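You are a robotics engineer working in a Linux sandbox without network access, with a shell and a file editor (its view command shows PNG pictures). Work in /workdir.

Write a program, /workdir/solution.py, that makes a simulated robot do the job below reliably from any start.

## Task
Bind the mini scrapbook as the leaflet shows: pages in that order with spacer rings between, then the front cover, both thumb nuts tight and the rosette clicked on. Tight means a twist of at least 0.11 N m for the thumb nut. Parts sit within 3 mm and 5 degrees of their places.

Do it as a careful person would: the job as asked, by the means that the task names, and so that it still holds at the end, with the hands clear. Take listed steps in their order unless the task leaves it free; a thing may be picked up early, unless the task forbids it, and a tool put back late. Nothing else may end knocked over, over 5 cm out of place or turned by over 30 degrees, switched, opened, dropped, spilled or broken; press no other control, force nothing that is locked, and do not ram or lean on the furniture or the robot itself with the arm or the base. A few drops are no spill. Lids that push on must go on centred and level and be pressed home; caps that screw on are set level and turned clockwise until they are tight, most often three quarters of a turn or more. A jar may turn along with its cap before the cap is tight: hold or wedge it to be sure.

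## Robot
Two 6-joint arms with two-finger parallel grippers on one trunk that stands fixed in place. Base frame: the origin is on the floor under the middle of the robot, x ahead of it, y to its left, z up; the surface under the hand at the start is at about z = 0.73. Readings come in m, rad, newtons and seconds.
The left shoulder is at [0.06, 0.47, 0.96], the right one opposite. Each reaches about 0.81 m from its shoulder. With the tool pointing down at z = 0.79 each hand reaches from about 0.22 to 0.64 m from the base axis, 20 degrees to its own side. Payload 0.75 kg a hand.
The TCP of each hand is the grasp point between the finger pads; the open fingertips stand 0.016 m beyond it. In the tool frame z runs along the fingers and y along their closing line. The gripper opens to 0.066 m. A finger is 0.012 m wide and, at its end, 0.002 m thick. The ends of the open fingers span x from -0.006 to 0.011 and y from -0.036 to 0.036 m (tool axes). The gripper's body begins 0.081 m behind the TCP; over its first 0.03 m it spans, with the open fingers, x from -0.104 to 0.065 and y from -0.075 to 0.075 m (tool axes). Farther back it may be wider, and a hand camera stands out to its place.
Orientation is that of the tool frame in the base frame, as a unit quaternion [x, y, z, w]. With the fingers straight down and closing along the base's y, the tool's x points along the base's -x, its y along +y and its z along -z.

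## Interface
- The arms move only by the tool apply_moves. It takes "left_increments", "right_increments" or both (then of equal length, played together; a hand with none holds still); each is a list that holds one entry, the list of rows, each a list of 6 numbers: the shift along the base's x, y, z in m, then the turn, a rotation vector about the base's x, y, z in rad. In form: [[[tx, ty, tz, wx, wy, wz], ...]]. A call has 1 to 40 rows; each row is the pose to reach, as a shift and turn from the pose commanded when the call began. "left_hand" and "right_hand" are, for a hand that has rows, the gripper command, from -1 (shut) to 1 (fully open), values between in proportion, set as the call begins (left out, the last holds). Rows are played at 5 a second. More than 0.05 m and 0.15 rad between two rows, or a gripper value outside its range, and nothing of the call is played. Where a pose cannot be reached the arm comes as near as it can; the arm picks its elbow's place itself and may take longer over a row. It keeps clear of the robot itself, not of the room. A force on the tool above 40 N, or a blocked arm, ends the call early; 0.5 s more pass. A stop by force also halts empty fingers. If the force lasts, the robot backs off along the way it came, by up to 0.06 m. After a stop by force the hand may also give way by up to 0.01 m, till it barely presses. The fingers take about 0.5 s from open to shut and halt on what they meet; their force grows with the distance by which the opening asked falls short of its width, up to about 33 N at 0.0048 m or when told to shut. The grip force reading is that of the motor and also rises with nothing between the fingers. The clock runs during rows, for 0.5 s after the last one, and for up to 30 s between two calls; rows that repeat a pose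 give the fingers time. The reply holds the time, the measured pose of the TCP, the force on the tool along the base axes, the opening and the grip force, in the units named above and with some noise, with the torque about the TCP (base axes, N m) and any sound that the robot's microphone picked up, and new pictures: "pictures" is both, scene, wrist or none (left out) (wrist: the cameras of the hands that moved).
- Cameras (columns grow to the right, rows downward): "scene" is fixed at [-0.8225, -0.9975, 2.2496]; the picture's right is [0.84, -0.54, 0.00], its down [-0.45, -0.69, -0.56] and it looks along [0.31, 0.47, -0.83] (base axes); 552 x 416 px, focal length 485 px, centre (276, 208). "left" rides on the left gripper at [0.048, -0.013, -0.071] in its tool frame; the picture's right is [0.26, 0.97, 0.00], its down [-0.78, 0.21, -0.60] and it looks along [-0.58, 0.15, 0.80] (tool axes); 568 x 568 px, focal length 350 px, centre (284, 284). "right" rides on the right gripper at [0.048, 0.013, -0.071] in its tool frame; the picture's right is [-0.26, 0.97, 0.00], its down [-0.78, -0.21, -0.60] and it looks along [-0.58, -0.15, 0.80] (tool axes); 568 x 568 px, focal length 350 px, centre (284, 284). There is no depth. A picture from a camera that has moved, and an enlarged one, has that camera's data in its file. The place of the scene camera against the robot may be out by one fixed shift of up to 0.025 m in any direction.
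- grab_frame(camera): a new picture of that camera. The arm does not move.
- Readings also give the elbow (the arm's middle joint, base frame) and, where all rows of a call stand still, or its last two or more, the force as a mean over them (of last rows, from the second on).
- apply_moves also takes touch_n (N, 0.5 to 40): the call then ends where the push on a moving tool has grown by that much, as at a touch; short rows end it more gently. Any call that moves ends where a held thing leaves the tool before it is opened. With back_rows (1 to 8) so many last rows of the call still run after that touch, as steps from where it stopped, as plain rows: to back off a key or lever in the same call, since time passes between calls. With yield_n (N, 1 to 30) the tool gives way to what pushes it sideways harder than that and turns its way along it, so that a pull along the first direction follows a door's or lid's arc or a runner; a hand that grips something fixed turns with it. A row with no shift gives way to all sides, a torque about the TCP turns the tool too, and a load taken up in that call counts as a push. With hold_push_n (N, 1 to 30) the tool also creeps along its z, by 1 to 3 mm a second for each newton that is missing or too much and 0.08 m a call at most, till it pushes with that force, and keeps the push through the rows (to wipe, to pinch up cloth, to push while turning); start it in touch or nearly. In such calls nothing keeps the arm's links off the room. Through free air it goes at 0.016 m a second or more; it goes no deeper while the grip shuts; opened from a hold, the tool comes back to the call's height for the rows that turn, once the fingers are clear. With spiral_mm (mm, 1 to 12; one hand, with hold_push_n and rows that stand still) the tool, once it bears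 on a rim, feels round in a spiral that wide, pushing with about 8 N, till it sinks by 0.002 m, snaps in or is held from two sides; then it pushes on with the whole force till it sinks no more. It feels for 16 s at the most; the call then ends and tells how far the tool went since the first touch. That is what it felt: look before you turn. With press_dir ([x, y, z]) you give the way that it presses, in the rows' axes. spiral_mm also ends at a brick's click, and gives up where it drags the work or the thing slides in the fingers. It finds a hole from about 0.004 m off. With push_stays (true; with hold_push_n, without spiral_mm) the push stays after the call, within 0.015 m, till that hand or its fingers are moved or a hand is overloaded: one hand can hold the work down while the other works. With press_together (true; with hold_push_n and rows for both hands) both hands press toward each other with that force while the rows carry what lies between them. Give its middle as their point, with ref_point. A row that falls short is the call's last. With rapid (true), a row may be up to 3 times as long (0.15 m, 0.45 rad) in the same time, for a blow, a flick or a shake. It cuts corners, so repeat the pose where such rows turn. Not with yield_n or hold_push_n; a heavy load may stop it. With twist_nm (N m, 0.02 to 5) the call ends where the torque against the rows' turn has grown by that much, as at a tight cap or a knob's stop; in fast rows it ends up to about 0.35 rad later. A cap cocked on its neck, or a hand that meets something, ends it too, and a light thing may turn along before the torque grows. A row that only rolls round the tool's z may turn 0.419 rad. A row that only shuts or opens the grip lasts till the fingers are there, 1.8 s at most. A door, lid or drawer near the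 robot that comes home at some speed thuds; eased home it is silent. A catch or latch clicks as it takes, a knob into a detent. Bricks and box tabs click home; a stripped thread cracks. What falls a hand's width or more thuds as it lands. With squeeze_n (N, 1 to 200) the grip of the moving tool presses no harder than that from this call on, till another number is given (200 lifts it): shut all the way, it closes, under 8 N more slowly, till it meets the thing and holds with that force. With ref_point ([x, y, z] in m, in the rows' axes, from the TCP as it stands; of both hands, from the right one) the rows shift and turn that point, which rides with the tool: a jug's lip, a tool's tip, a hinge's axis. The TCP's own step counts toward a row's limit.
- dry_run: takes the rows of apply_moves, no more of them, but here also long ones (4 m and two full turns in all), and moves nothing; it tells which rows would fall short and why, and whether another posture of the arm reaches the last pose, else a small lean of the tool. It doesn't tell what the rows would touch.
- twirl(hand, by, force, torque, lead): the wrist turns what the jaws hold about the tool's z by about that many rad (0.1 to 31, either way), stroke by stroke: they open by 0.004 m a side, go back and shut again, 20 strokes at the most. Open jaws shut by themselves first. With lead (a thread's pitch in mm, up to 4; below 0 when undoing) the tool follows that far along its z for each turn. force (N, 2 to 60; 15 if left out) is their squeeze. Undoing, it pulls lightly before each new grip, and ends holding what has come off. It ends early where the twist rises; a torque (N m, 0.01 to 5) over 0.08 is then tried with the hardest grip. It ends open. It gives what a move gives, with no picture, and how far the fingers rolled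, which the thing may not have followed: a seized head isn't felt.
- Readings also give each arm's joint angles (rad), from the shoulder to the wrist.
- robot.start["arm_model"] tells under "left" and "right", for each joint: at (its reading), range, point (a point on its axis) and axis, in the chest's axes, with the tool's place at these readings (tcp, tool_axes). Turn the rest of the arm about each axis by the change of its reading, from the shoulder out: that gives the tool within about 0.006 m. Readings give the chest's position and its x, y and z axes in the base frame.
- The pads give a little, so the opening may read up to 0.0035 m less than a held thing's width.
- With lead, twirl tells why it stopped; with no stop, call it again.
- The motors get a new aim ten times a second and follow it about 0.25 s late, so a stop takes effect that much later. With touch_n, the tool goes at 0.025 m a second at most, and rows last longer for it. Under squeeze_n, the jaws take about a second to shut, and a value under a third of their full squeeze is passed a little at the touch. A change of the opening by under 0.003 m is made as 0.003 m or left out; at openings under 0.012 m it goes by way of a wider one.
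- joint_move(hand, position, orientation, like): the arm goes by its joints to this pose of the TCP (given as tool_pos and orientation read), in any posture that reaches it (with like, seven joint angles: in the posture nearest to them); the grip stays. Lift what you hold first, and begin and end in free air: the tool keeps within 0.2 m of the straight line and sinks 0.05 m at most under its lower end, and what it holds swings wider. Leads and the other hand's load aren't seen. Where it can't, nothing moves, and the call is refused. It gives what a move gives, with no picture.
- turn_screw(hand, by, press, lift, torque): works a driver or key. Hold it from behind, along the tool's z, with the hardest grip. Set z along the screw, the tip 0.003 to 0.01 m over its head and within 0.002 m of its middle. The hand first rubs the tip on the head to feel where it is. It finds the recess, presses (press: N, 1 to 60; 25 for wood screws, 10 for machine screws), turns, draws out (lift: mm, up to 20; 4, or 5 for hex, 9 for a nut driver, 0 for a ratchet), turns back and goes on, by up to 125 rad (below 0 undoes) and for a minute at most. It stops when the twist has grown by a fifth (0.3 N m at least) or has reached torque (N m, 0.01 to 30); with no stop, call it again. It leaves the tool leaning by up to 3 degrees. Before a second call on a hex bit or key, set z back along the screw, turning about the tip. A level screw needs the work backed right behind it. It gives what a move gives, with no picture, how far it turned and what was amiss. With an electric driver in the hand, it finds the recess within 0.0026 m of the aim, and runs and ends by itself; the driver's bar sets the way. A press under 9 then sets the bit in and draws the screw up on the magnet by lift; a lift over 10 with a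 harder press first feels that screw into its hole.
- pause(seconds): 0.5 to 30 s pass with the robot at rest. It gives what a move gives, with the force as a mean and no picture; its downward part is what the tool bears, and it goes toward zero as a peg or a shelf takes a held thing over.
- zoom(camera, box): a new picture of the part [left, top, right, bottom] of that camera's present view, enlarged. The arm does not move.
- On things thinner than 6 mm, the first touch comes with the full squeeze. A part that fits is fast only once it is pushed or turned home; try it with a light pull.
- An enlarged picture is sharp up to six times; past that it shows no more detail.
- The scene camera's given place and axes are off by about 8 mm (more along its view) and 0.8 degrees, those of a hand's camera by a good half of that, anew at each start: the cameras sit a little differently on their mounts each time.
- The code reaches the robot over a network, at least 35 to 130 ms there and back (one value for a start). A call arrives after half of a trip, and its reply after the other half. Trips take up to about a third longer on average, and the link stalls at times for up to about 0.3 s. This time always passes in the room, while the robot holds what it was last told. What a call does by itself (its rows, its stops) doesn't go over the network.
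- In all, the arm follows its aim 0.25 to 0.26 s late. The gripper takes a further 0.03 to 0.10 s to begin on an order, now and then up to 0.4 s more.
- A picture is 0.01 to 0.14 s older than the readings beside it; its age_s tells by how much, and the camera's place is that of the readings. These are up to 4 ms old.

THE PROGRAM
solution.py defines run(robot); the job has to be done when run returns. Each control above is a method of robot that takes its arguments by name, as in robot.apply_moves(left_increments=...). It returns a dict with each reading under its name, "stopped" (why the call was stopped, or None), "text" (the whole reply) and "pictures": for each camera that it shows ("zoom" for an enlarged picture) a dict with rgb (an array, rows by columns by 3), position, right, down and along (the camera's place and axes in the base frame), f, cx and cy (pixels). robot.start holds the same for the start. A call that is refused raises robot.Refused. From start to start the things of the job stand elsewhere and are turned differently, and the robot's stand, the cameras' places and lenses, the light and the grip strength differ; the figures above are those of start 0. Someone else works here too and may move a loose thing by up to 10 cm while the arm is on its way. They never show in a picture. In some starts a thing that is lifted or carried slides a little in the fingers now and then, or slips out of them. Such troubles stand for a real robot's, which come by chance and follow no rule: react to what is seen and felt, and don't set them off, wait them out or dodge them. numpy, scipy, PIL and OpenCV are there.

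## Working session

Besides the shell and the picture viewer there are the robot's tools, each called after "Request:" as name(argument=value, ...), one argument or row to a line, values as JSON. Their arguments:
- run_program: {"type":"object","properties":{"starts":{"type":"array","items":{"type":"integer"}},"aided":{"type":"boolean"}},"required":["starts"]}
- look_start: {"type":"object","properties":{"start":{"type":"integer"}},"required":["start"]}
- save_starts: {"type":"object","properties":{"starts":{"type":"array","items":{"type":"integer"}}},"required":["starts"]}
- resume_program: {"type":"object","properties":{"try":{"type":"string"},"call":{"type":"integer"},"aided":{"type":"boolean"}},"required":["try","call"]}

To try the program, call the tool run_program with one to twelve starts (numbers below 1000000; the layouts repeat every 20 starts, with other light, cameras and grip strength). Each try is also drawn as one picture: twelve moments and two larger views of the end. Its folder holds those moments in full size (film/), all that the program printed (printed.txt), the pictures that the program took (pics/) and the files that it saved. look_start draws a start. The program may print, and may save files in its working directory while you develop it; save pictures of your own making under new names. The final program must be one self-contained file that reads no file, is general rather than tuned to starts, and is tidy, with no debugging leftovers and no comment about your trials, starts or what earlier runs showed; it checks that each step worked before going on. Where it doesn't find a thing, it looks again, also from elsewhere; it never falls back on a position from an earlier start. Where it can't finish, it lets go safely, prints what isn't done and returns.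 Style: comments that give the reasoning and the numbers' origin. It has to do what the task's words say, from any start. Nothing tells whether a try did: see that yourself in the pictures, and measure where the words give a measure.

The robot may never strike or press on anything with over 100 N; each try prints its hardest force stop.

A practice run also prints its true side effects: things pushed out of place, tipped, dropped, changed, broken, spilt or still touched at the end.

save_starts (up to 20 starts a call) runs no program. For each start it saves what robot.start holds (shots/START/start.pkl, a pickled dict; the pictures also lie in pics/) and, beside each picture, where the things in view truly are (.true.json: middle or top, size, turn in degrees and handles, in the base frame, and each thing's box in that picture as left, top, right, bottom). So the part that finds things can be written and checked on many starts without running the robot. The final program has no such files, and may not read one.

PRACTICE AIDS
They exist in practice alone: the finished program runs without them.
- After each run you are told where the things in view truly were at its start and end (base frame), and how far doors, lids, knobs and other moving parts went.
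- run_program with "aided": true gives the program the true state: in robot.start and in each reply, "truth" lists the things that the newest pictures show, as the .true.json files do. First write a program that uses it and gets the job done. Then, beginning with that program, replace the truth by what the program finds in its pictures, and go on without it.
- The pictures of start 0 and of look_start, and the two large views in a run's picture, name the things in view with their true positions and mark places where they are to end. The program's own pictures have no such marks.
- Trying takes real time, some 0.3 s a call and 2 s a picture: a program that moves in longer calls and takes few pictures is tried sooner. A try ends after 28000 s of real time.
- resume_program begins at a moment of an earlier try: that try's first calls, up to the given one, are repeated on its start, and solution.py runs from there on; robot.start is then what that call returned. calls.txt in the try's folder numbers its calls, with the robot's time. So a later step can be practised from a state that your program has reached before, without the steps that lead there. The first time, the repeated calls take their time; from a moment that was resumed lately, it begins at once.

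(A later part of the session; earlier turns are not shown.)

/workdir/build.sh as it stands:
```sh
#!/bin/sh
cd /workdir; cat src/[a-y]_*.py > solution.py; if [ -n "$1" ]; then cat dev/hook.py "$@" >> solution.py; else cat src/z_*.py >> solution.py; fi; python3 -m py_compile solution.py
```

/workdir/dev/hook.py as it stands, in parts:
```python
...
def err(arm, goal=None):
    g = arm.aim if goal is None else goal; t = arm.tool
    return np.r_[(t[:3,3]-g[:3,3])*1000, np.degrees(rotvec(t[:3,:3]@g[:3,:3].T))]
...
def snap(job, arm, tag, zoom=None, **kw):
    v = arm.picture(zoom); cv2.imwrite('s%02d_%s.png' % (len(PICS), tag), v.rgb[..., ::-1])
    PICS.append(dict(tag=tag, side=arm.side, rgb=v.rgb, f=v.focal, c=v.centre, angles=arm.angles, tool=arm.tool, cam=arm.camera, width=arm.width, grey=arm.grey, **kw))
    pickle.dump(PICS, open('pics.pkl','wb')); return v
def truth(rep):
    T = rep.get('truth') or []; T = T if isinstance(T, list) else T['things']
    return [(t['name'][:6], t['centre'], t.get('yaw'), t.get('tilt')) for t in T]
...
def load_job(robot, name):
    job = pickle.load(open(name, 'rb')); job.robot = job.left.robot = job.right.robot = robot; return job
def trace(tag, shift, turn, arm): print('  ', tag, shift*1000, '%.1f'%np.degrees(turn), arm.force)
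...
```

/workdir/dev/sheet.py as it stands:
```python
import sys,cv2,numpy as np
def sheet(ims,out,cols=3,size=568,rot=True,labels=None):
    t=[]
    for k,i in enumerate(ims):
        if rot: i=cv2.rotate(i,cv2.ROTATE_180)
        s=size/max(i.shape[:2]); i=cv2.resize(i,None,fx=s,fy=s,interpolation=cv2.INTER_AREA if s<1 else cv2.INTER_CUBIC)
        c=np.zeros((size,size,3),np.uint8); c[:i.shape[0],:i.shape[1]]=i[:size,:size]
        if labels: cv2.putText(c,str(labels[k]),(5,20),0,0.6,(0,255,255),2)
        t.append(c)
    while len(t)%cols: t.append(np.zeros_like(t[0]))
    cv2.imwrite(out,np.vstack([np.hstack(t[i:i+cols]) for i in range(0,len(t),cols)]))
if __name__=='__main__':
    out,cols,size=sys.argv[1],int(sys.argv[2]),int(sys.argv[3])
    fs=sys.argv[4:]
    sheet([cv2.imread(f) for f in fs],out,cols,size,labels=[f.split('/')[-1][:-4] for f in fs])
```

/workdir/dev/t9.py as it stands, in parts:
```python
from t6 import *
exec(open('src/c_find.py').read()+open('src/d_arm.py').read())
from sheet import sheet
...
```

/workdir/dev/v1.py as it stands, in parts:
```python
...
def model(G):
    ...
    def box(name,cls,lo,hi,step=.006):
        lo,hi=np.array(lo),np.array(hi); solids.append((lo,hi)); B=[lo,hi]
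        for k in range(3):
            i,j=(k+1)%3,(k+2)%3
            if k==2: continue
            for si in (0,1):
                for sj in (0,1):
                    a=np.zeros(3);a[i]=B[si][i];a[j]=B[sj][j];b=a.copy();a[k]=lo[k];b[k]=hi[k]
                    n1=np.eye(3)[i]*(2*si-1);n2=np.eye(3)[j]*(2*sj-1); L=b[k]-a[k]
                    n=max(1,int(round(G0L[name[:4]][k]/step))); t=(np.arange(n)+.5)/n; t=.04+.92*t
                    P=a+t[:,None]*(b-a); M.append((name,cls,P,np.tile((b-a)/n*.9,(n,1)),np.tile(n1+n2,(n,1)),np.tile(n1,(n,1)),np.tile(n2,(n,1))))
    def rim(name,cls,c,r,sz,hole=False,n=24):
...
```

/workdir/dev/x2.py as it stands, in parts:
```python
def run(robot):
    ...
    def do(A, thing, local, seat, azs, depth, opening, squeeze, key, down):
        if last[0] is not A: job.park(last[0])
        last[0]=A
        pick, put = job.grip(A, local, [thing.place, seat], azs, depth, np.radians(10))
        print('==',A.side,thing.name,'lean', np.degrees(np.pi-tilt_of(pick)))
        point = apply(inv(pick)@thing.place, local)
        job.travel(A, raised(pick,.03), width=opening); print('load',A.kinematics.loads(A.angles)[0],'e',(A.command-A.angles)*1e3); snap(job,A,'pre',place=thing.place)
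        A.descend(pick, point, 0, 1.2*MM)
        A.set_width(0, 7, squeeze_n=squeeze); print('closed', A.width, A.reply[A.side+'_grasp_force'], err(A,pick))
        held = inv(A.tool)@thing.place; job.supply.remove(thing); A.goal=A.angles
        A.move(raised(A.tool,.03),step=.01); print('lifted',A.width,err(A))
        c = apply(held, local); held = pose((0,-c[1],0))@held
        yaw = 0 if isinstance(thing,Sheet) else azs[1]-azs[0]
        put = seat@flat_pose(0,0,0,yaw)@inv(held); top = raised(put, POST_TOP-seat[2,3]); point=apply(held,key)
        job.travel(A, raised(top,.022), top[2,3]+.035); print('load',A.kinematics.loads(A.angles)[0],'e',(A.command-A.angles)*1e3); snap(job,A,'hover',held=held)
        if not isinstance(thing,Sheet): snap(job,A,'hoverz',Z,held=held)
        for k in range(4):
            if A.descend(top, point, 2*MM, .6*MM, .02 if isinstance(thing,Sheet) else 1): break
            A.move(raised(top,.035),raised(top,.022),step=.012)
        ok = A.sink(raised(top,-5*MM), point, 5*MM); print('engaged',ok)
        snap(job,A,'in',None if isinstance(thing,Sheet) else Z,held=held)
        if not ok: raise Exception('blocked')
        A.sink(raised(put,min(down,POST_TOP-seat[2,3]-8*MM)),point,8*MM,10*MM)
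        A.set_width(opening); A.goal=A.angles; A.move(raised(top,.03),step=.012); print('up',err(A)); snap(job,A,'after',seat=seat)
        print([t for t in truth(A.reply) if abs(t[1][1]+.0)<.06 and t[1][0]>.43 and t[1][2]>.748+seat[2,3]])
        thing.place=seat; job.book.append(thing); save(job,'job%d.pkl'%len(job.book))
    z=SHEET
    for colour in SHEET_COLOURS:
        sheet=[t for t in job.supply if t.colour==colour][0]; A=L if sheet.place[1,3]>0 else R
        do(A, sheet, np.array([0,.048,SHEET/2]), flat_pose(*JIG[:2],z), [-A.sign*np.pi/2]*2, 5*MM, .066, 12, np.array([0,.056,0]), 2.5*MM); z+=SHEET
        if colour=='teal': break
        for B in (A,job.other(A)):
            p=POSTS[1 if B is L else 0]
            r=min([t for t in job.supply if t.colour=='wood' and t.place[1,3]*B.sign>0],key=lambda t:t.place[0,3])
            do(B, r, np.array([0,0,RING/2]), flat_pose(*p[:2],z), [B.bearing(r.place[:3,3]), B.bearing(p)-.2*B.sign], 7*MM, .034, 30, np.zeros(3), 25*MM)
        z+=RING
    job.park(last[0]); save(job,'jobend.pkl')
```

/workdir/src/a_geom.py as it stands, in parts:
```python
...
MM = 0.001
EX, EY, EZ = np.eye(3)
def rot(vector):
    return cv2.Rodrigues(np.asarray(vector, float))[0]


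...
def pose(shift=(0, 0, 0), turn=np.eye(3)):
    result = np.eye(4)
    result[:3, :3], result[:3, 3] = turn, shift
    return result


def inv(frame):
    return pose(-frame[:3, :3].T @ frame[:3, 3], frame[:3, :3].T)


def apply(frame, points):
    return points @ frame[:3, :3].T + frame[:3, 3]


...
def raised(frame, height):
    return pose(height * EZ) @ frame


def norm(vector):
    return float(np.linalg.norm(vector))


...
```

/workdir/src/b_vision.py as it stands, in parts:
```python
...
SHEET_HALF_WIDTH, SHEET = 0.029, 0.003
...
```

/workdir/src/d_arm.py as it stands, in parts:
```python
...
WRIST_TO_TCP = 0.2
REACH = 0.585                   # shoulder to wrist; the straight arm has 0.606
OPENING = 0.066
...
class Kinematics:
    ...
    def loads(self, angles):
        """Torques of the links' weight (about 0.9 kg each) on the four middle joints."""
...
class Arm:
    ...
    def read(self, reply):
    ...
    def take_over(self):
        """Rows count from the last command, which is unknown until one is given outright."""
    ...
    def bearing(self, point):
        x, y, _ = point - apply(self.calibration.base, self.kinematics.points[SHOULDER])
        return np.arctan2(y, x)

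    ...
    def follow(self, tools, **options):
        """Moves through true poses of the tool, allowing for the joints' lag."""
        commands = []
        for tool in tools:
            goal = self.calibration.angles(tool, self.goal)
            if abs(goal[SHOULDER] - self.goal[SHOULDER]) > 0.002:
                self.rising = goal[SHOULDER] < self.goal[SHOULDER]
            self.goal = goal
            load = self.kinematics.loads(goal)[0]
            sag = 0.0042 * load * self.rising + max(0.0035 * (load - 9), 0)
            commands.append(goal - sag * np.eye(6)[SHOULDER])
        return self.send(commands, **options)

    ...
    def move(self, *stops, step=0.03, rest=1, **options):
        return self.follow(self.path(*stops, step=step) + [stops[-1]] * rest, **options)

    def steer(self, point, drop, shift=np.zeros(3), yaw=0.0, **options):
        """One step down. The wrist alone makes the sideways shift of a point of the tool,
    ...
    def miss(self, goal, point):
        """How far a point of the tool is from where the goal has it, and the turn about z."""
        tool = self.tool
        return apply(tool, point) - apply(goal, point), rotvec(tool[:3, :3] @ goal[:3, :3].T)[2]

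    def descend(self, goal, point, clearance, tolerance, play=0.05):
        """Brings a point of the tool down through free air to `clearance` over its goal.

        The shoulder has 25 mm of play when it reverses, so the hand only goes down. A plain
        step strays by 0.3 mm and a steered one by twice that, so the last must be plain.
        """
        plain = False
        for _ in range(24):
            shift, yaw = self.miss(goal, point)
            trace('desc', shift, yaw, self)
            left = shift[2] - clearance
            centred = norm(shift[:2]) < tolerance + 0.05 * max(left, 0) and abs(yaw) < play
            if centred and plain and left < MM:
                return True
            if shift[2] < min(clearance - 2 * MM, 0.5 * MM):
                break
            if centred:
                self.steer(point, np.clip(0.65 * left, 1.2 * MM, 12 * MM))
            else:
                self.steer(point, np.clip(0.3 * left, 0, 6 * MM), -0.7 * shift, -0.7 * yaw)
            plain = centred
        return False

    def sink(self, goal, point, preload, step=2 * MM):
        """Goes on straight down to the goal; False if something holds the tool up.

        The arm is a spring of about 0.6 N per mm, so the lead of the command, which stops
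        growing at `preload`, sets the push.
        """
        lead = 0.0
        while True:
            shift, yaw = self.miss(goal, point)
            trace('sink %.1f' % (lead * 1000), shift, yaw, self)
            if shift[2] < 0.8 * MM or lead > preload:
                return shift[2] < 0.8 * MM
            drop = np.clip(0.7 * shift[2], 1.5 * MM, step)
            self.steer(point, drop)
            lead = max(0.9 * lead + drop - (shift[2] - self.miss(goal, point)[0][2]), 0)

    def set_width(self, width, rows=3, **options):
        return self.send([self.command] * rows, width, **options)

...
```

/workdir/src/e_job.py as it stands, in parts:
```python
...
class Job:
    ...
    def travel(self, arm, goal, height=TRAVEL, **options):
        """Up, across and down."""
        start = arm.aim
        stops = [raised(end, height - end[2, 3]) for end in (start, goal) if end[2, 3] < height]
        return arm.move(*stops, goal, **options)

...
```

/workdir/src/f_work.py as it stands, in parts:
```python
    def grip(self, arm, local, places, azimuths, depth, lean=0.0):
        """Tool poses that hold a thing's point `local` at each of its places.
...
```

View /workdir/dev/a.png

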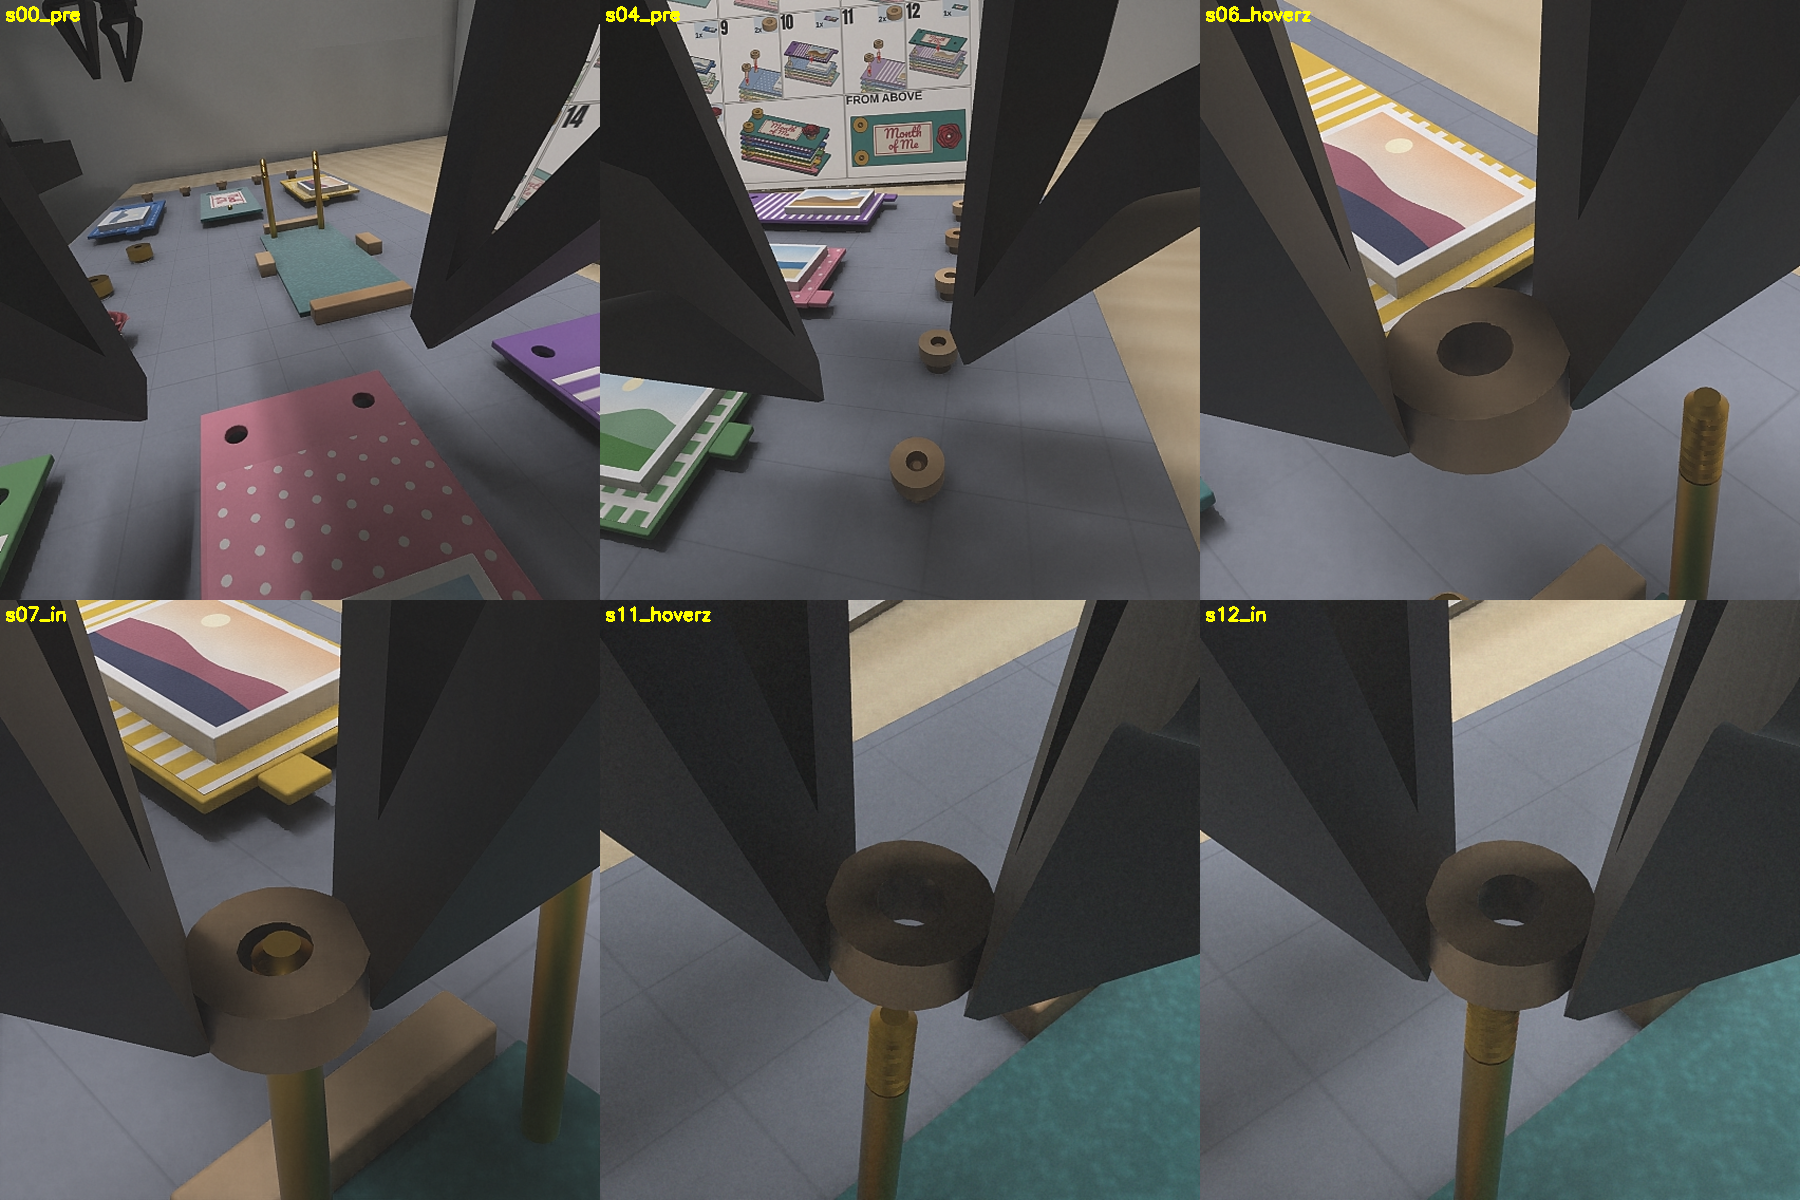

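```bash
cd /workdir; cat > dev/x3.py <<'E'
def run(robot):
    job = load_job(robot, '/workdir/runs/011_start0/job.pkl'); L, R = job.left, job.right
    globals()['trace']=lambda *a: None
    A=R; A.take_over()
    thing=[t for t in job.supply if t.colour=='pink'][0]
    for y,depth,sq in ((.048,7,12),(.048,5,12),(.048,3.5,12),(.045,7,12),(.048,7,20),(.052,5,20),(.056,5,20),(.056,5,33),(.03,5,20)):
        local=np.array([0,y,SHEET/2])
        pick,=job.grip(A, local, [thing.place], [np.pi/2], depth*MM, np.radians(27))
        point = apply(inv(pick)@thing.place, local)
        A.move(raised(pick,.04),raised(pick,.025), width=.066,step=.015)
        A.descend(pick, point, 0, 1.2*MM)
        A.set_width(0, 7, squeeze_n=sq); print(y,depth,sq,'closed', A.width, A.reply[A.side+'_grasp_force'], err(A,pick))
        A.goal=A.angles; low=A.tool
        A.move(raised(A.tool,.035),step=.01); snap(job,A,'lift'); print('   lifted',A.width,A.reply[A.side+'_grasp_force'],[t for t in truth(robot.grab_frame(camera='right')) if t[0]=='photo ' and abs(t[1][0]-.433)<.03 and t[1][1]<0])
        A.descend(low,point,1*MM,1.2*MM); A.set_width(.066)
        A.goal=A.angles
E
./build.sh dev/x3.py
```

```text
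(no output)
```

Request:
resume_program(
  try="011_start0",
  call=39,
  aided=true,
)

```text
start 0: the program ran to its end; ended at 264 s after 189 calls; force stops 0; side effects: none; picture: runs/018_start0/film.png
truly, at the start (base frame, m): photo page middle [0.433, -0.22, 0.759], turned -90.0 degrees; spacer ring middle [0.333, 0.3, 0.757], turned -90.0 degrees; spacer ring middle [0.333, -0.34, 0.757], turned -90.0 degrees; photo page middle [0.533, 0.17, 0.759], turned -90.0 degrees; spacer ring middle [0.383, 0.3, 0.757], turned -90.0 degrees; spacer ring middle [0.383, -0.34, 0.757], turned -90.0 degrees; photo page middle [0.333, -0.22, 0.759], turned -90.0 degrees; spacer ring middle [0.433, -0.34, 0.757], turned -90.0 degrees; photo page middle [0.333, 0.17, 0.759], turned -90.0 degrees; spacer ring middle [0.483, -0.34, 0.757], turned -90.0 degrees; photo page middle [0.533, -0.22, 0.759], turned -90.0 degrees; spacer ring middle [0.533, -0.34, 0.757], turned -90.0 degrees; front cover middle [0.433, 0.17, 0.758], turned -90.0 degrees; thumb nut middle [0.358, 0.045, 0.753], turned 90.0 degrees; thumb nut middle [0.34, -0.013, 0.753], turned 114.0 degrees; snap rosette middle [0.358, -0.082, 0.757], turned 90.0 degrees
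truly, at the end (base frame, m): photo page middle [0.432, -0.232, 0.759], turned -90.0 degrees; spacer ring middle [0.333, 0.3, 0.757], turned -90.0 degrees; photo page middle [0.533, 0.17, 0.759], turned -90.0 degrees; spacer ring middle [0.383, 0.3, 0.757], turned -90.0 degrees; photo page middle [0.333, -0.22, 0.759], turned -90.0 degrees; spacer ring middle [0.433, 0.3, 0.757], turned -90.0 degrees; photo page middle [0.333, 0.17, 0.759], turned -90.0 degrees; spacer ring middle [0.483, 0.3, 0.757], turned -90.0 degrees; photo page middle [0.533, -0.22, 0.759], turned -90.0 degrees; spacer ring middle [0.533, 0.3, 0.757], turned -90.0 degrees; front cover middle [0.433, 0.17, 0.758], turned -90.0 degrees; thumb nut middle [0.358, 0.045, 0.753], turned 90.0 degrees; thumb nut middle [0.34, -0.013, 0.753], turned 114.0 degrees; snap rosette middle [0.358, -0.082, 0.757], turned 90.0 degrees; binding board middle [0.433, -0.02, 0.744], turned -90.0 degrees; back cover middle [0.478, -0.025, 0.778], turned -90.0 degrees
0.048 7 12 closed 0.0576 9.8 [ 0.67 -0.04 -1.29  0.17 -0.2   0.03]
   lifted 0.0576 10.1 [('photo ', [0.432, -0.221, 0.791], -90.0, 1)]
0.048 5 12 closed 0.0576 9.6 [-0.85 -0.09  0.02  0.18 -0.   -0.09]
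   lifted 0.0576 9.8 [('photo ', [0.431, -0.222, 0.79], -89.0, 1)]
0.048 3.5 12 closed 0.0576 9.8 [ 1.15 -0.65 -0.06  0.08 -0.51 -0.38]
   lifted 0.0576 9.6 [('photo ', [0.431, -0.221, 0.789], -91.0, 1)]
0.045 7 12 closed 0.0576 10.3 [ 0.86 -0.77  0.62  0.22 -0.42 -0.11]
   lifted 0.0576 9.2 [('photo ', [0.432, -0.222, 0.791], -90.0, 1)]
0.048 7 20 closed 0.0576 19.8 [ 1.59 -0.01 -0.29  0.63 -0.7  -0.02]
   lifted 0.0576 19.3 [('photo ', [0.432, -0.223, 0.789], -90.0, 1)]
0.052 5 20 closed 0.0576 20.1 [ 1.08  0.97  0.42  0.65 -0.54  0.03]
   lifted 0.0576 20.0 [('photo ', [0.433, -0.224, 0.791], -89.0, 1)]
0.056 5 20 closed 0.0576 18.8 [ 0.5   1.27  0.52  0.99 -0.37 -0.02]
   lifted 0.0576 18.9 [('photo ', [0.433, -0.224, 0.791], -89.0, 1)]
0.056 5 33 closed 0.0572 32.9 [-0.21 -0.21 -1.09  0.74 -0.18  0.28]
TEXT stopped in row 5 (right hand): the held thing left the tool; the commanded pose is now the measured one
!! stopped in row 5 (right hand): the held thing left the tool; the commanded pose is now the measured one ['stopped in row 5 (right hand): the held thing left the tool; the commanded pose is now the measured one']
   lifted 0.0 23.5 [('photo ', [0.433, -0.223, 0.759], -89.0, 0)]
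0.03 5 20 closed 0.0572 19.0 [-0.06 -0.48 -0.28 -0.03 -0.16 -0.21]
   lifted 0.0572 18.9 [('photo ', [0.434, -0.231, 0.798], -90.0, 1)]
```

```bash
cd /workdir
python3 - <<'E'
s=open('src/d_arm.py').read()
a=s.index("    def descend("); b=s.index("    def sink(")
new='''    def descend(self, goal, point, clearance, tolerance, play=0.05, stride=12 * MM):
        """Brings a point of the tool down through free air to `clearance` over its goal.

        The shoulder has 25 mm of play when it reverses, so the hand only goes down. It
        wavers by 0.7 mm on the way, and more after steering, so it steers by the mean of
        its misses and the last step must be a plain one.
        """
        mean, count = np.zeros(2), 0
        for _ in range(24):
            shift, yaw = self.miss(goal, point)
            trace('desc', shift, yaw, self)
            mean, count = (count * mean + shift[:2]) / (count + 1), min(count + 1, 2.5)
            left = shift[2] - clearance
            centred = norm(mean) < tolerance + 0.3 * MM * (count < 2) and abs(yaw) < play
            if centred and count >= 2 and left < MM:
                return True
            if shift[2] < min(clearance - 2 * MM, 0.5 * MM):
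                break
            if centred:
                self.steer(point, np.clip(0.6 * left, 1.2 * MM, stride))
            else:
                self.steer(point, np.clip(0.25 * left, 0, stride / 2), -0.85 * mean, -0.7 * yaw)
                mean, count = 0.15 * mean, 0.3
        return False

'''
s=s[:a]+new+s[b:]
s=s.replace("REACH = 0.585                   # shoulder to wrist; the straight arm has 0.606","REACH = 0.57                    # shoulder to wrist; the straight arm has 0.606 and wavers")
s=s.replace("sag = 0.0042 * load * self.rising + max(0.0035 * (load - 9), 0)","sag = 0.0042 * load * self.rising + 0.002 * load")
open('src/d_arm.py','w').write(s)
s=open('dev/x2.py').read()
s=s.replace('''        job.travel(A, raised(pick,.03), width=opening); print('load',A.kinematics.loads(A.angles)[0],'e',(A.command-A.angles)*1e3); snap(job,A,'pre',place=thing.place)
        A.descend(pick, point, 0, 1.2*MM)
        A.set_width(0, 7, squeeze_n=squeeze); print('closed', A.width, A.reply[A.side+'_grasp_force'], err(A,pick))
        held = inv(A.tool)@thing.place; job.supply.remove(thing); A.goal=A.angles
        A.move(raised(A.tool,.03),step=.01); print('lifted',A.width,err(A))
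''','''        for k in range(3):
            job.travel(A, raised(pick,.03), width=opening); print('load',A.kinematics.loads(A.angles)[0],'e',(A.command-A.angles)*1e3); snap(job,A,'pre',place=thing.place)
            A.descend(pick, point, .5*MM, 1.2*MM)
            A.set_width(0, 7, squeeze_n=squeeze); print('closed', A.width, A.reply[A.side+'_grasp_force'], err(A,pick))
            held = inv(A.tool)@thing.place; A.goal=A.angles; w=A.width
            A.move(raised(A.tool,.03),step=.01); print('lifted',A.width,err(A))
            if A.width>w-.003: break
        job.supply.remove(thing)
''')
s=s.replace('''        for k in range(4):
            if A.descend(top, point, 2*MM, .6*MM, .02 if isinstance(thing,Sheet) else 1): break
            A.move(raised(top,.035),raised(top,.022),step=.012)
        ok = A.sink(raised(top,-5*MM), point, 5*MM); print('engaged',ok)
''','''        top=pose(rot(A.bearing(top[:3,3])*EZ)@[-.3*MM,0,0])@top
        for k in range(5):
            ok = A.descend(top, point, 2.5*MM, .45*MM, .02 if isinstance(thing,Sheet) else 1, 5*MM) and A.sink(raised(top,-5*MM), point, 4.5*MM, 4*MM); print('engaged',ok)
            if ok: break
            A.move(raised(top,.035),raised(top,.022),step=.012)
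''')
s=s.replace("5*MM, .066, 12,","5*MM, .066, 16,").replace("[B.bearing(r.place[:3,3]),","[B.bearing(r.place[:3,3])-B.sign*(.7 if r.place[0,3]<-.02 else 0),").replace("7*MM, .034, 30","6*MM, .034, 30")
open('dev/x2.py','w').write(s)
E
./build.sh dev/x2.py
```

```text
(no output)
```

Request:
resume_program(
  try="011_start0",
  call=39,
  aided=true,
)

```text
start 0: the program ran to its end; ended at 843 s after 758 calls; force stops 0; side effects: none; picture: runs/019_start0/film.png
truly, at the start (base frame, m): photo page middle [0.433, -0.22, 0.759], turned -90.0 degrees; spacer ring middle [0.333, 0.3, 0.757], turned -90.0 degrees; spacer ring middle [0.333, -0.34, 0.757], turned -90.0 degrees; photo page middle [0.533, 0.17, 0.759], turned -90.0 degrees; spacer ring middle [0.383, 0.3, 0.757], turned -90.0 degrees; spacer ring middle [0.383, -0.34, 0.757], turned -90.0 degrees; photo page middle [0.333, -0.22, 0.759], turned -90.0 degrees; spacer ring middle [0.433, -0.34, 0.757], turned -90.0 degrees; photo page middle [0.333, 0.17, 0.759], turned -90.0 degrees; spacer ring middle [0.483, -0.34, 0.757], turned -90.0 degrees; photo page middle [0.533, -0.22, 0.759], turned -90.0 degrees; spacer ring middle [0.533, -0.34, 0.757], turned -90.0 degrees; front cover middle [0.433, 0.17, 0.758], turned -90.0 degrees; thumb nut middle [0.358, 0.045, 0.753], turned 90.0 degrees; thumb nut middle [0.34, -0.013, 0.753], turned 114.0 degrees; snap rosette middle [0.358, -0.082, 0.757], turned 90.0 degrees
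truly, at the end (base frame, m): photo page middle [0.478, -0.025, 0.755], turned -90.0 degrees; photo page middle [0.477, -0.024, 0.764], turned -91.0 degrees; photo page middle [0.476, -0.024, 0.773], turned -92.0 degrees; photo page middle [0.476, -0.024, 0.782], turned -92.0 degrees; spacer ring middle [0.497, 0.031, 0.784], turned -125.0 degrees; photo page middle [0.478, -0.025, 0.791], turned -91.0 degrees; spacer ring middle [0.496, 0.031, 0.793], turned -126.0 degrees; front cover middle [0.478, -0.025, 0.799], turned -90.0 degrees; thumb nut middle [0.34, -0.013, 0.753], turned 114.0 degrees; snap rosette middle [0.358, -0.082, 0.757], turned 90.0 degrees; binding board middle [0.433, -0.02, 0.744], turned -90.0 degrees; back cover middle [0.478, -0.025, 0.778], turned -90.0 degrees; pink baby t-shirt middle [0.66, -0.566, 0.752], its own corners (two of the hem, then the upper outer ends) [[0.707, -0.593, 0.732], [0.647, -0.623, 0.732], [0.612, -0.595, 0.731], [0.738, -0.499, 0.731]], the middle of its top edge [0.631, -0.573, 0.76], 28% lying open
]
   desc [-1.79  0.35 25.69] 0.3 [-8.8  8.6  1.4]
   desc [-0.72 -0.51 24.29] 0.2 [-7.1  7.1  2.6]
   desc [ 0.4  -1.4  20.88] -0.1 [ 1.5 -0.6  3.8]
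   desc [ 1.03 -1.81 19.09] -0.1 [ 1.6 -1.6  3.6]
   desc [-0.1  -0.44 15.07] -0.1 [ 2.8 -2.3  2.8]
   desc [-0.07 -0.57 11.47] -0.1 [ 2.9 -2.1  3.9]
   desc [-0.53 -0.16  8.46] -0.1 [ 0.  -0.1  3. ]
   desc [ 0.07 -0.61  5.25] 0.1 [ 1.8 -2.6  3.4]
   desc [-0.81  0.37  2.35] 0.1 [ 2.7 -2.6  4.5]
   sink 0.0 [-0.81  0.37  7.35] 0.1 [ 2.7 -2.6  4.5]
   sink 1.4 [-0.54  0.23  4.74] 0.1 [-0.7  0.6  2.5]
   sink 2.1 [-0.23 -0.12  2.23] 0.1 [ 3.5 -2.2  3.8]
   sink 1.0 [-0.25  0.11 -0.17] 0.1 [-0.5  0.6  3.2]
engaged True
   sink 0.0 [-0.46  0.32  2.83] 0.1 [-0.5  0.6  3.2]
   sink 0.0 [-0.47  0.3   0.82] 0.1 [ 2.1 -1.   3.4]
   sink 0.7 [-0.29  0.17  0.01] 0.0 [ 2.1 -2.   4. ]
up [-3.02  0.08  0.   -0.04  0.26  0.03]
[('photo ', [0.478, -0.025, 0.791], -91.0, 0), ('spacer', [0.496, 0.031, 0.793], -126.0, 0), ('spacer', [0.459, 0.032, 0.793], -51.0, 0)]
== left front cover lean 20.313240312354814
load 7.428103299878911 e [-3.44 -7.43 -2.48  3.92  1.02  2.53]
   desc [-0.32 -0.91 32.56] -0.5 [0.4 0.6 3.1]
   desc [ 0.54 -1.03 21.81] -0.1 [ 2.  -0.4  4. ]
   desc [ 0.38 -1.23 10.87] -0.2 [1.4 0.4 4.2]
   desc [-0.05 -0.99  4.24] -0.2 [ 2.4 -0.6  4.5]
   desc [-0.5  -0.87  1.32] -0.2 [0.3 0.7 3.7]
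closed 0.0576 15.7 [-0.56 -1.08  1.02 -0.11 -0.27 -0.2 ]
lifted 0.0576 [-1.37 -0.95  0.74 -0.12 -0.03  0.04]
load 10.107004817275875 e [ -4.48  -3.64 -22.91   4.28   2.37  -6.84]
   desc [-3.96  1.01 24.37] 0.1 [-9.8 10.3  1.9]
   desc [-0.04 -0.97 23.41] 0.3 [-0.6  1.9  2.5]
   desc [ 0.86 -1.39 19.9 ] 0.2 [-2.6  3.1  2.8]
   desc [ 0.71 -1.3  17.21] -0.1 [-3.   3.2  3.1]
   desc [ 0.83 -0.53 14.15] -0.1 [-7.   6.7  2. ]
   desc [ 1.02 -0.79 13.42] -0.1 [ 1.9 -2.3  3.5]
   desc [ 0.28 -0.42 10.42] 0.0 [ 2.8 -1.6  3.5]
   desc [ 0.04 -0.65  6.61] -0.1 [ 2.7 -3.   3.6]
   desc [-0.09  0.01  4.24] -0.1 [-3.8  2.7  2.1]
   desc [0.01 0.01 3.94] -0.1 [ 2.1 -3.5  3.3]
   desc [-0.09  0.    3.34] -0.1 [ 1.7 -2.1  3.1]
   sink 0.0 [-0.09  0.    8.34] -0.1 [ 1.7 -2.1  3.1]
   sink 0.0 [ 0.5  -0.02  3.84] -0.0 [ 2.7 -3.1  3.4]
   sink 0.0 [ 0.6  -0.04  0.63] -0.1 [ 2.7 -1.1  3.8]
engaged True
   sink 0.0 [0.39 0.18 5.13] -0.1 [ 2.7 -1.1  3.8]
   sink 0.6 [0.68 0.15 2.12] -0.1 [ 2.7 -1.6  2.3]
   sink 0.0 [-0.14  0.95 -0.17] -0.1 [ 3.5 -2.5  2.9]
up [-3.8  -1.22 -0.57  0.32  0.06 -0.29]
[('front ', [0.478, -0.025, 0.799], -90.0, 0)]
```

```bash
cd /workdir; grep -v '^  \|^load\|^up' runs/019_start0/printed.txt | sed 's/ \+/ /g' | cut -c1-200 | head -120
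```

```text
== right pink page lean 32.91831180523294
closed 0.0576 15.6 [ 1.12 0.43 -0.99 0.29 -0.7 -0.04]
lifted 0.0576 [ 1.41 0.06 1.89 -0.01 -0.41 -0.01]
engaged False
engaged False
engaged True
[('photo ', [0.477, -0.025, 0.758], -90.0, 6), ('back c', [0.478, -0.025, 0.778], -90.0, 0)]
== right spacer ring lean 23.75098708313976
closed 0.0128 33.1 [ 0.2 0.35 0.97 0.31 -0.05 -0.37]
lifted 0.0128 [-1.21 -1.79 -1.68 -0.18 0.33 -0.06]
engaged False
engaged False
engaged True
[('photo ', [0.477, -0.025, 0.758], -90.0, 6), ('spacer', [0.459, 0.031, 0.762], -94.0, 6), ('back c', [0.478, -0.025, 0.778], -90.0, 0)]
== left spacer ring lean 16.875493541569924
closed 0.0132 32.6 [-1.06 1.24 0.34 0.11 0.51 0.37]
lifted 0.0128 [-0.8 1.2 -1.51 0.23 0.01 0.29]
engaged True
[('photo ', [0.478, -0.025, 0.755], -90.0, 0), ('spacer', [0.496, 0.031, 0.757], -77.0, 0), ('spacer', [0.459, 0.031, 0.757], -95.0, 0), ('back c', [0.478, -0.025, 0.778], -90.0, 0)]
== left yellow page lean 20.313240312354814
closed 0.0576 15.8 [ 0.23 -0.3 0.59 -0.06 -0.43 0.04]
lifted 0.0576 [-1.12 1.1 0.98 -0.13 0.09 -0.31]
engaged True
[('photo ', [0.477, -0.024, 0.764], -90.0, 0), ('back c', [0.478, -0.025, 0.778], -90.0, 0)]
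== left spacer ring lean 16.875493541569874
closed 0.0128 32.4 [-0.78 0.23 -0.43 -0.09 0.09 0.01]
lifted 0.0128 [-1.35 -0.3 -1.61 0.26 -0.17 -0.03]
engaged False
engaged False
engaged True
[('photo ', [0.477, -0.024, 0.764], -90.0, 0), ('spacer', [0.496, 0.031, 0.766], -79.0, 0), ('back c', [0.478, -0.025, 0.778], -90.0, 0)]
== right spacer ring lean 23.75098708313976
closed 0.0132 33.0 [-0.93 0.19 -0.35 0.18 0.11 -0.14]
lifted 0.0132 [ 0.69 -1.39 -0.85 -0.21 -0.53 -0.16]
engaged True
[('photo ', [0.477, -0.025, 0.764], -90.0, 0), ('spacer', [0.496, 0.031, 0.766], -79.0, 0), ('spacer', [0.459, 0.03, 0.766], -93.0, 0), ('back c', [0.478, -0.025, 0.778], -90.0, 0)]
== right green page lean 32.91831180523294
closed 0.0576 15.4 [ 1.55 0.06 -1.25 0.77 -0.51 -0.05]
lifted 0.0576 [ 1.51 -0.73 0.47 0.05 -0.65 0.15]
engaged False
engaged True
[('photo ', [0.477, -0.025, 0.773], -91.0, 0), ('back c', [0.478, -0.025, 0.778], -90.0, 0)]
== right spacer ring lean 23.75098708313976
closed 0.0132 33.0 [-0.71 -0.43 -0.52 0.37 0.23 0.03]
lifted 0.0128 [-0.31 -1.98 -1.41 -0.04 0. 0.14]
engaged True
[('photo ', [0.477, -0.025, 0.773], -91.0, 0), ('spacer', [0.458, 0.031, 0.775], -49.0, 0), ('back c', [0.478, -0.025, 0.778], -90.0, 0)]
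== left spacer ring lean 16.875493541569874
closed 0.0128 33.3 [-1.23 0.25 -0.7 0.36 -0.1 0.05]
lifted 0.0128 [-1.66 0.77 -0.96 0.31 0.15 0.09]
engaged False
engaged True
[('photo ', [0.477, -0.025, 0.773], -91.0, 0), ('spacer', [0.497, 0.03, 0.775], -123.0, 0), ('spacer', [0.459, 0.031, 0.775], -50.0, 0), ('back c', [0.478, -0.025, 0.778], -90.0, 0)]
== left blue page lean 20.313240312354814
closed 0.0576 15.7 [ 1.1 0.47 1.13 0.45 -0.64 0.13]
lifted 0.0576 [-1.87 0.65 -1.33 0.38 -0.05 0.04]
engaged True
[('photo ', [0.476, -0.025, 0.782], -91.0, 0)]
== left spacer ring lean 16.875493541569874
closed 0.0128 32.6 [ 0.2 -0.38 -0.03 0.23 -0.57 -0.03]
lifted 0.0128 [-0.71 -0.18 0.12 -0.04 -0.36 0.04]
engaged False
engaged False
engaged False
engaged True
[('photo ', [0.476, -0.025, 0.782], -91.0, 0), ('spacer', [0.496, 0.031, 0.784], -124.0, 0)]
== right spacer ring lean 23.75098708313976
closed 0.0132 33.0 [ 0.45 0.89 -0.2 0.55 -0.13 0.31]
lifted 0.0132 [-1.28 -1.26 -1.02 -0.15 0.21 0.37]
engaged False
engaged True
[('photo ', [0.476, -0.025, 0.782], -91.0, 0), ('spacer', [0.496, 0.031, 0.784], -125.0, 0), ('spacer', [0.458, 0.03, 0.784], -49.0, 0)]
== right purple page lean 32.91831180523294
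closed 0.0576 15.0 [ 0.68 -0.51 -1.03 0.61 -0.36 0.03]
lifted 0.0576 [ 1.99 -1.26 3.43 -0.07 -0.58 0.04]
engaged False
engaged False
engaged False
engaged True
[('photo ', [0.477, -0.025, 0.791], -90.0, 0)]
== right spacer ring lean 23.75098708313976
closed 0.0128 32.4 [ 0.37 -0.37 0.75 0.12 0.25 0. ]
lifted 0.0128 [ 0.64 -1.25 2. 0.08 -0.33 0.03]
engaged False
engaged True
[('photo ', [0.478, -0.025, 0.791], -91.0, 0), ('spacer', [0.459, 0.032, 0.793], -51.0, 0)]
== left spacer ring lean 16.875493541569874
closed 0.0128 33.2 [-0.42 0. -0.28 0.39 -0.65 -0.3 ]
lifted 0.0128 [-0.14 -0.91 2.7 -0.21 -0.58 0.12]
engaged True
[('photo ', [0.478, -0.025, 0.791], -91.0, 0), ('spacer', [0.496, 0.031, 0.793], -126.0, 0), ('spacer', [0.459, 0.032, 0.793], -51.0, 0)]
== left front cover lean 20.313240312354814
closed 0.0576 15.7 [-0.56 -1.08 1.02 -0.11 -0.27 -0.2 ]
lifted 0.0576 [-1.37 -0.95 0.74 -0.12 -0.03 0.04]
engaged True
[('front ', [0.478, -0.025, 0.799], -90.0, 0)]
```

```bash
cd /workdir
grep -B1 'engaged False' runs/019_start0/printed.txt | grep -v 'engaged\|--' | cut -c1-80; sed -n '8,75p' runs/019_start0/printed.txt | sed 's/ \+/ /g' | cut -c1-100; tail -3 runs/019_start0/calls.txt; ls runs/019_start0 | tail -12; python3 dev/sheet.py dev/a.png 3 600 runs/019_start0/s0[1-3]*.png $(ls runs/019_start0/s*.png | grep -v solution | tail -4)
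```

```text
   desc [ 0.61 -0.01 -0.74] -0.2 [-0.5 -0.8  0.6]
   desc [ 0.74  0.11 -0.22] -0.2 [3.1 2.  3.1]
   desc [-0.2  -0.67  0.14] 0.1 [-0.2  0.2  1.9]
   desc [ 0.42 -0.3   0.06] -0.0 [3.5 4.7 3.7]
   sink 7.4 [ 2.86 -1.24  4.67] 0.4 [1.  0.2 7.2]
   desc [-0.94  0.21 -0.25] -0.2 [-12.   12.3   2.7]
   desc [-0.47  0.21  0.41] 0.2 [-2.  -1.6  3.2]
   desc [ 0.74 -0.45  0.46] 0.1 [-5.9  3.4  1.6]
   desc [-1.    1.54  0.29] 0.2 [-12.1  11.7   1. ]
   desc [-0.78  0.8  -0.1 ] 0.1 [-4.4  4.4  3.4]
   sink 4.9 [ 1.98 -0.92  4.19] 0.3 [-1.8  2.   6.3]
   sink 7.0 [1.03 2.07 4.73] 0.1 [ 0.  -0.7  9.1]
   desc [ 0.48 -0.7   0.49] -0.1 [-3.2 -3.6  2.7]
   desc [-0.4  -1.13  0.04] -0.3 [-5.7 -5.1  1.6]
   sink 6.3 [1.27 1.71 4.08] -0.2 [-0.4 -1.9  6.8]
   sink 5.5 [1.21 0.93 5.55] 0.1 [-5.1 -8.7  7.9]
 desc [-1.84 -0.99 0.41] 0.2 [-4.5 -2.8 4.8]
 desc [-0.77 -0.71 -0.28] -0.0 [-3. -1.8 3.8]
 desc [-0.32 0.1 -0.88] 0.2 [-3.2 -1.4 4.5]
closed 0.0576 15.6 [ 1.12 0.43 -0.99 0.29 -0.7 -0.04]
lifted 0.0576 [ 1.41 0.06 1.89 -0.01 -0.41 -0.01]
load 10.262701545297702 e [ 4.19 -7.16 -18.56 -2.58 0.94 2.78]
 desc [-0.1 -3.23 24.08] -0.2 [-11.7 -11.6 1.6]
 desc [-0.26 -0.87 22.76] 0.4 [-10.1 -9.3 2.8]
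 desc [ 0.57 -0.13 22.72] 0.1 [-6.3 -6.9 1.8]
 desc [ 1.58 1. 19.09] -0.1 [4.6 3.1 3.7]
 desc [ 1.77 1.41 17.93] -0.2 [3.4 1.9 2.8]
 desc [ 0.61 1.27 14.98] -0.1 [-1.6 -3.2 1.7]
 desc [-0.69 0.39 9.98] 0.1 [-7.2 -6.8 1.8]
 desc [-1.03 -0.07 6.72] -0.1 [-3.9 -3.9 3.2]
 desc [-1.44 -0.7 4.29] -0.1 [-6.2 -6.2 2. ]
 desc [-1.69 -0.83 2.86] 0.5 [-9.5 -8.5 2.2]
 desc [1.2 0.1 1.56] -0.0 [2.3 0.9 2.3]
 desc [-0.66 0.22 1.44] 0.1 [-13. -9.9 1.4]
 desc [-0.85 0.55 1.68] 0.1 [-1.5 -1.9 2.2]
 desc [-0.9 0.55 1.58] 0.1 [-4.9 -2.3 2.1]
 desc [ 0.61 -0.01 -0.74] -0.2 [-0.5 -0.8 0.6]
engaged False
 desc [ 1. -0.14 28.09] 0.1 [2.6 2.5 3.2]
 desc [ 0.34 -0.6 24.82] 0.0 [2.8 2. 3. ]
 desc [ 0.02 -1.16 19.57] 0.1 [-0.4 -1.7 2.5]
 desc [-0.27 -0.11 18.13] 0.0 [-1.4 -0.8 3.9]
 desc [-0.73 0.19 14.34] 0.2 [0.6 0.5 3.3]
 desc [-0.97 -0.26 9.02] 0.1 [-0.3 -1.8 3. ]
 desc [-0.67 -0.26 8.03] 0.1 [ 0.3 -0.4 2.9]
 desc [-0.75 0.05 5.15] 0.2 [1.7 1.5 2.5]
 desc [ 0.36 -0.74 2.67] -0.0 [-3.1 -4.1 2.6]
 desc [ 0.36 -0.74 2.47] -0.0 [-2.9 -3.5 2.6]
 desc [ 0.63 -0.33 1.8 ] -0.1 [1. 0.9 3.3]
 desc [0.57 0.21 0.86] -0.0 [3.6 2.4 4. ]
 desc [0.54 0.2 0.54] -0.0 [2.3 1.8 2.6]
 desc [ 0.74 0.11 -0.22] -0.2 [3.1 2. 3.1]
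engaged False
 desc [-0.09 -1.02 26.37] 0.3 [-6.4 -5.6 2. ]
 desc [ 1.8 0.25 26.57] -0.1 [1.5 1.4 2.2]
 desc [ 0.01 -0.39 21.24] -0.2 [0.8 0.4 3.2]
 desc [ 0.22 -0.29 18.77] -0.2 [2.7 2.1 3.7]
 desc [ 0.54 0.18 14.76] -0.2 [2.3 3.3 2.8]
 desc [ 0.15 -0.47 8.92] -0.2 [1.2 1.5 3.1]
 desc [-0.31 -0.5 4.81] -0.2 [1.2 0.4 4.5]
 desc [-0.21 -0.51 4.21] -0.2 [1.7 1.7 3.8]
 desc [-0.2 -0.52 2.2 ] -0.2 [0.6 0.4 3.1]
 sink 0.0 [-0.2 -0.52 7.2 ] -0.2 [0.6 0.4 3.1]
 sink 0.6 [ 0.02 -0.34 3.8 ] -0.2 [1.3 1.8 2.7]
 sink 0.4 [ 0.04 -0.46 0.99] -0.2 [1.6 0.7 3. ]
 sink 0.0 [-0.54 -0.88 -0.92] -0.2 [2.6 2.4 2.9]
engaged True
 sink 0.0 [-0.73 -1.11 48.58] -0.2 [2.6 2.4 2.9]
 sink 0.0 [-0.27 -0.98 38.46] -0.2 [1.9 1. 3.6]
 sink 0.0 [-0.21 -0.85 28.13] -0.2 [0.8 0.7 3.3]
 sink 0.4 [-0.43 -1.01 18.51] -0.3 [2.1 0.6 4.7]
 sink 0.7 [-0.56 -1.06 8.92] -0.4 [1.4 0.8 2.3]
 sink 1.5 [-0.77 -1.2 3.48] -0.3 [-1.8 -1.4 3.6]
 sink 3.1 [-0.64 -1.1 2.8 ] -0.3 [-0.7 -0.6 4.9]
 sink 2.8 [-0.58 -0.98 0.84] -0.5 [-4.2 -5.1 6.3]
 sink 3.8 [-0.58 -0.89 0.63] -0.5 [-6.6 -7.4 7.6]
up [-0.83 -2.18 3.52 0.19 -0.37 0.26]
[('photo ', [0.477, -0.025, 0.758], -90.0, 6), ('back c', [0.478, -0.025, 0.778], -90.0, 0)]
== right spacer ring lean 23.75098708313976
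load 4.416937194538115 e [ 2.17 1.7 4.82 20.22 -4.95 -11.56]
 desc [ 2.42 -0.27 33.54] 0.4 [3. 0.6 5.2]
 desc [ 0.04 0.55 26.86] 0.0 [1.2 0.6 3.1]
 desc [-0.31 0.21 14.74] -0.3 [ 1.4 -0.1 3.9]
 desc [-0.02 0.07 6.25] -0.3 [ 0.5 -0.3 3.2]
795 840.1 s apply_moves
796 840.2 s grab_frame
797 843.3 s apply_moves
s63_in.png
s64_after.png
s65_pre.png
s66_hover.png
s67_hoverz.png
s68_in.png
s69_after.png
s70_pre.png
s71_hover.png
s72_in.png
s73_after.png
solution.py
```

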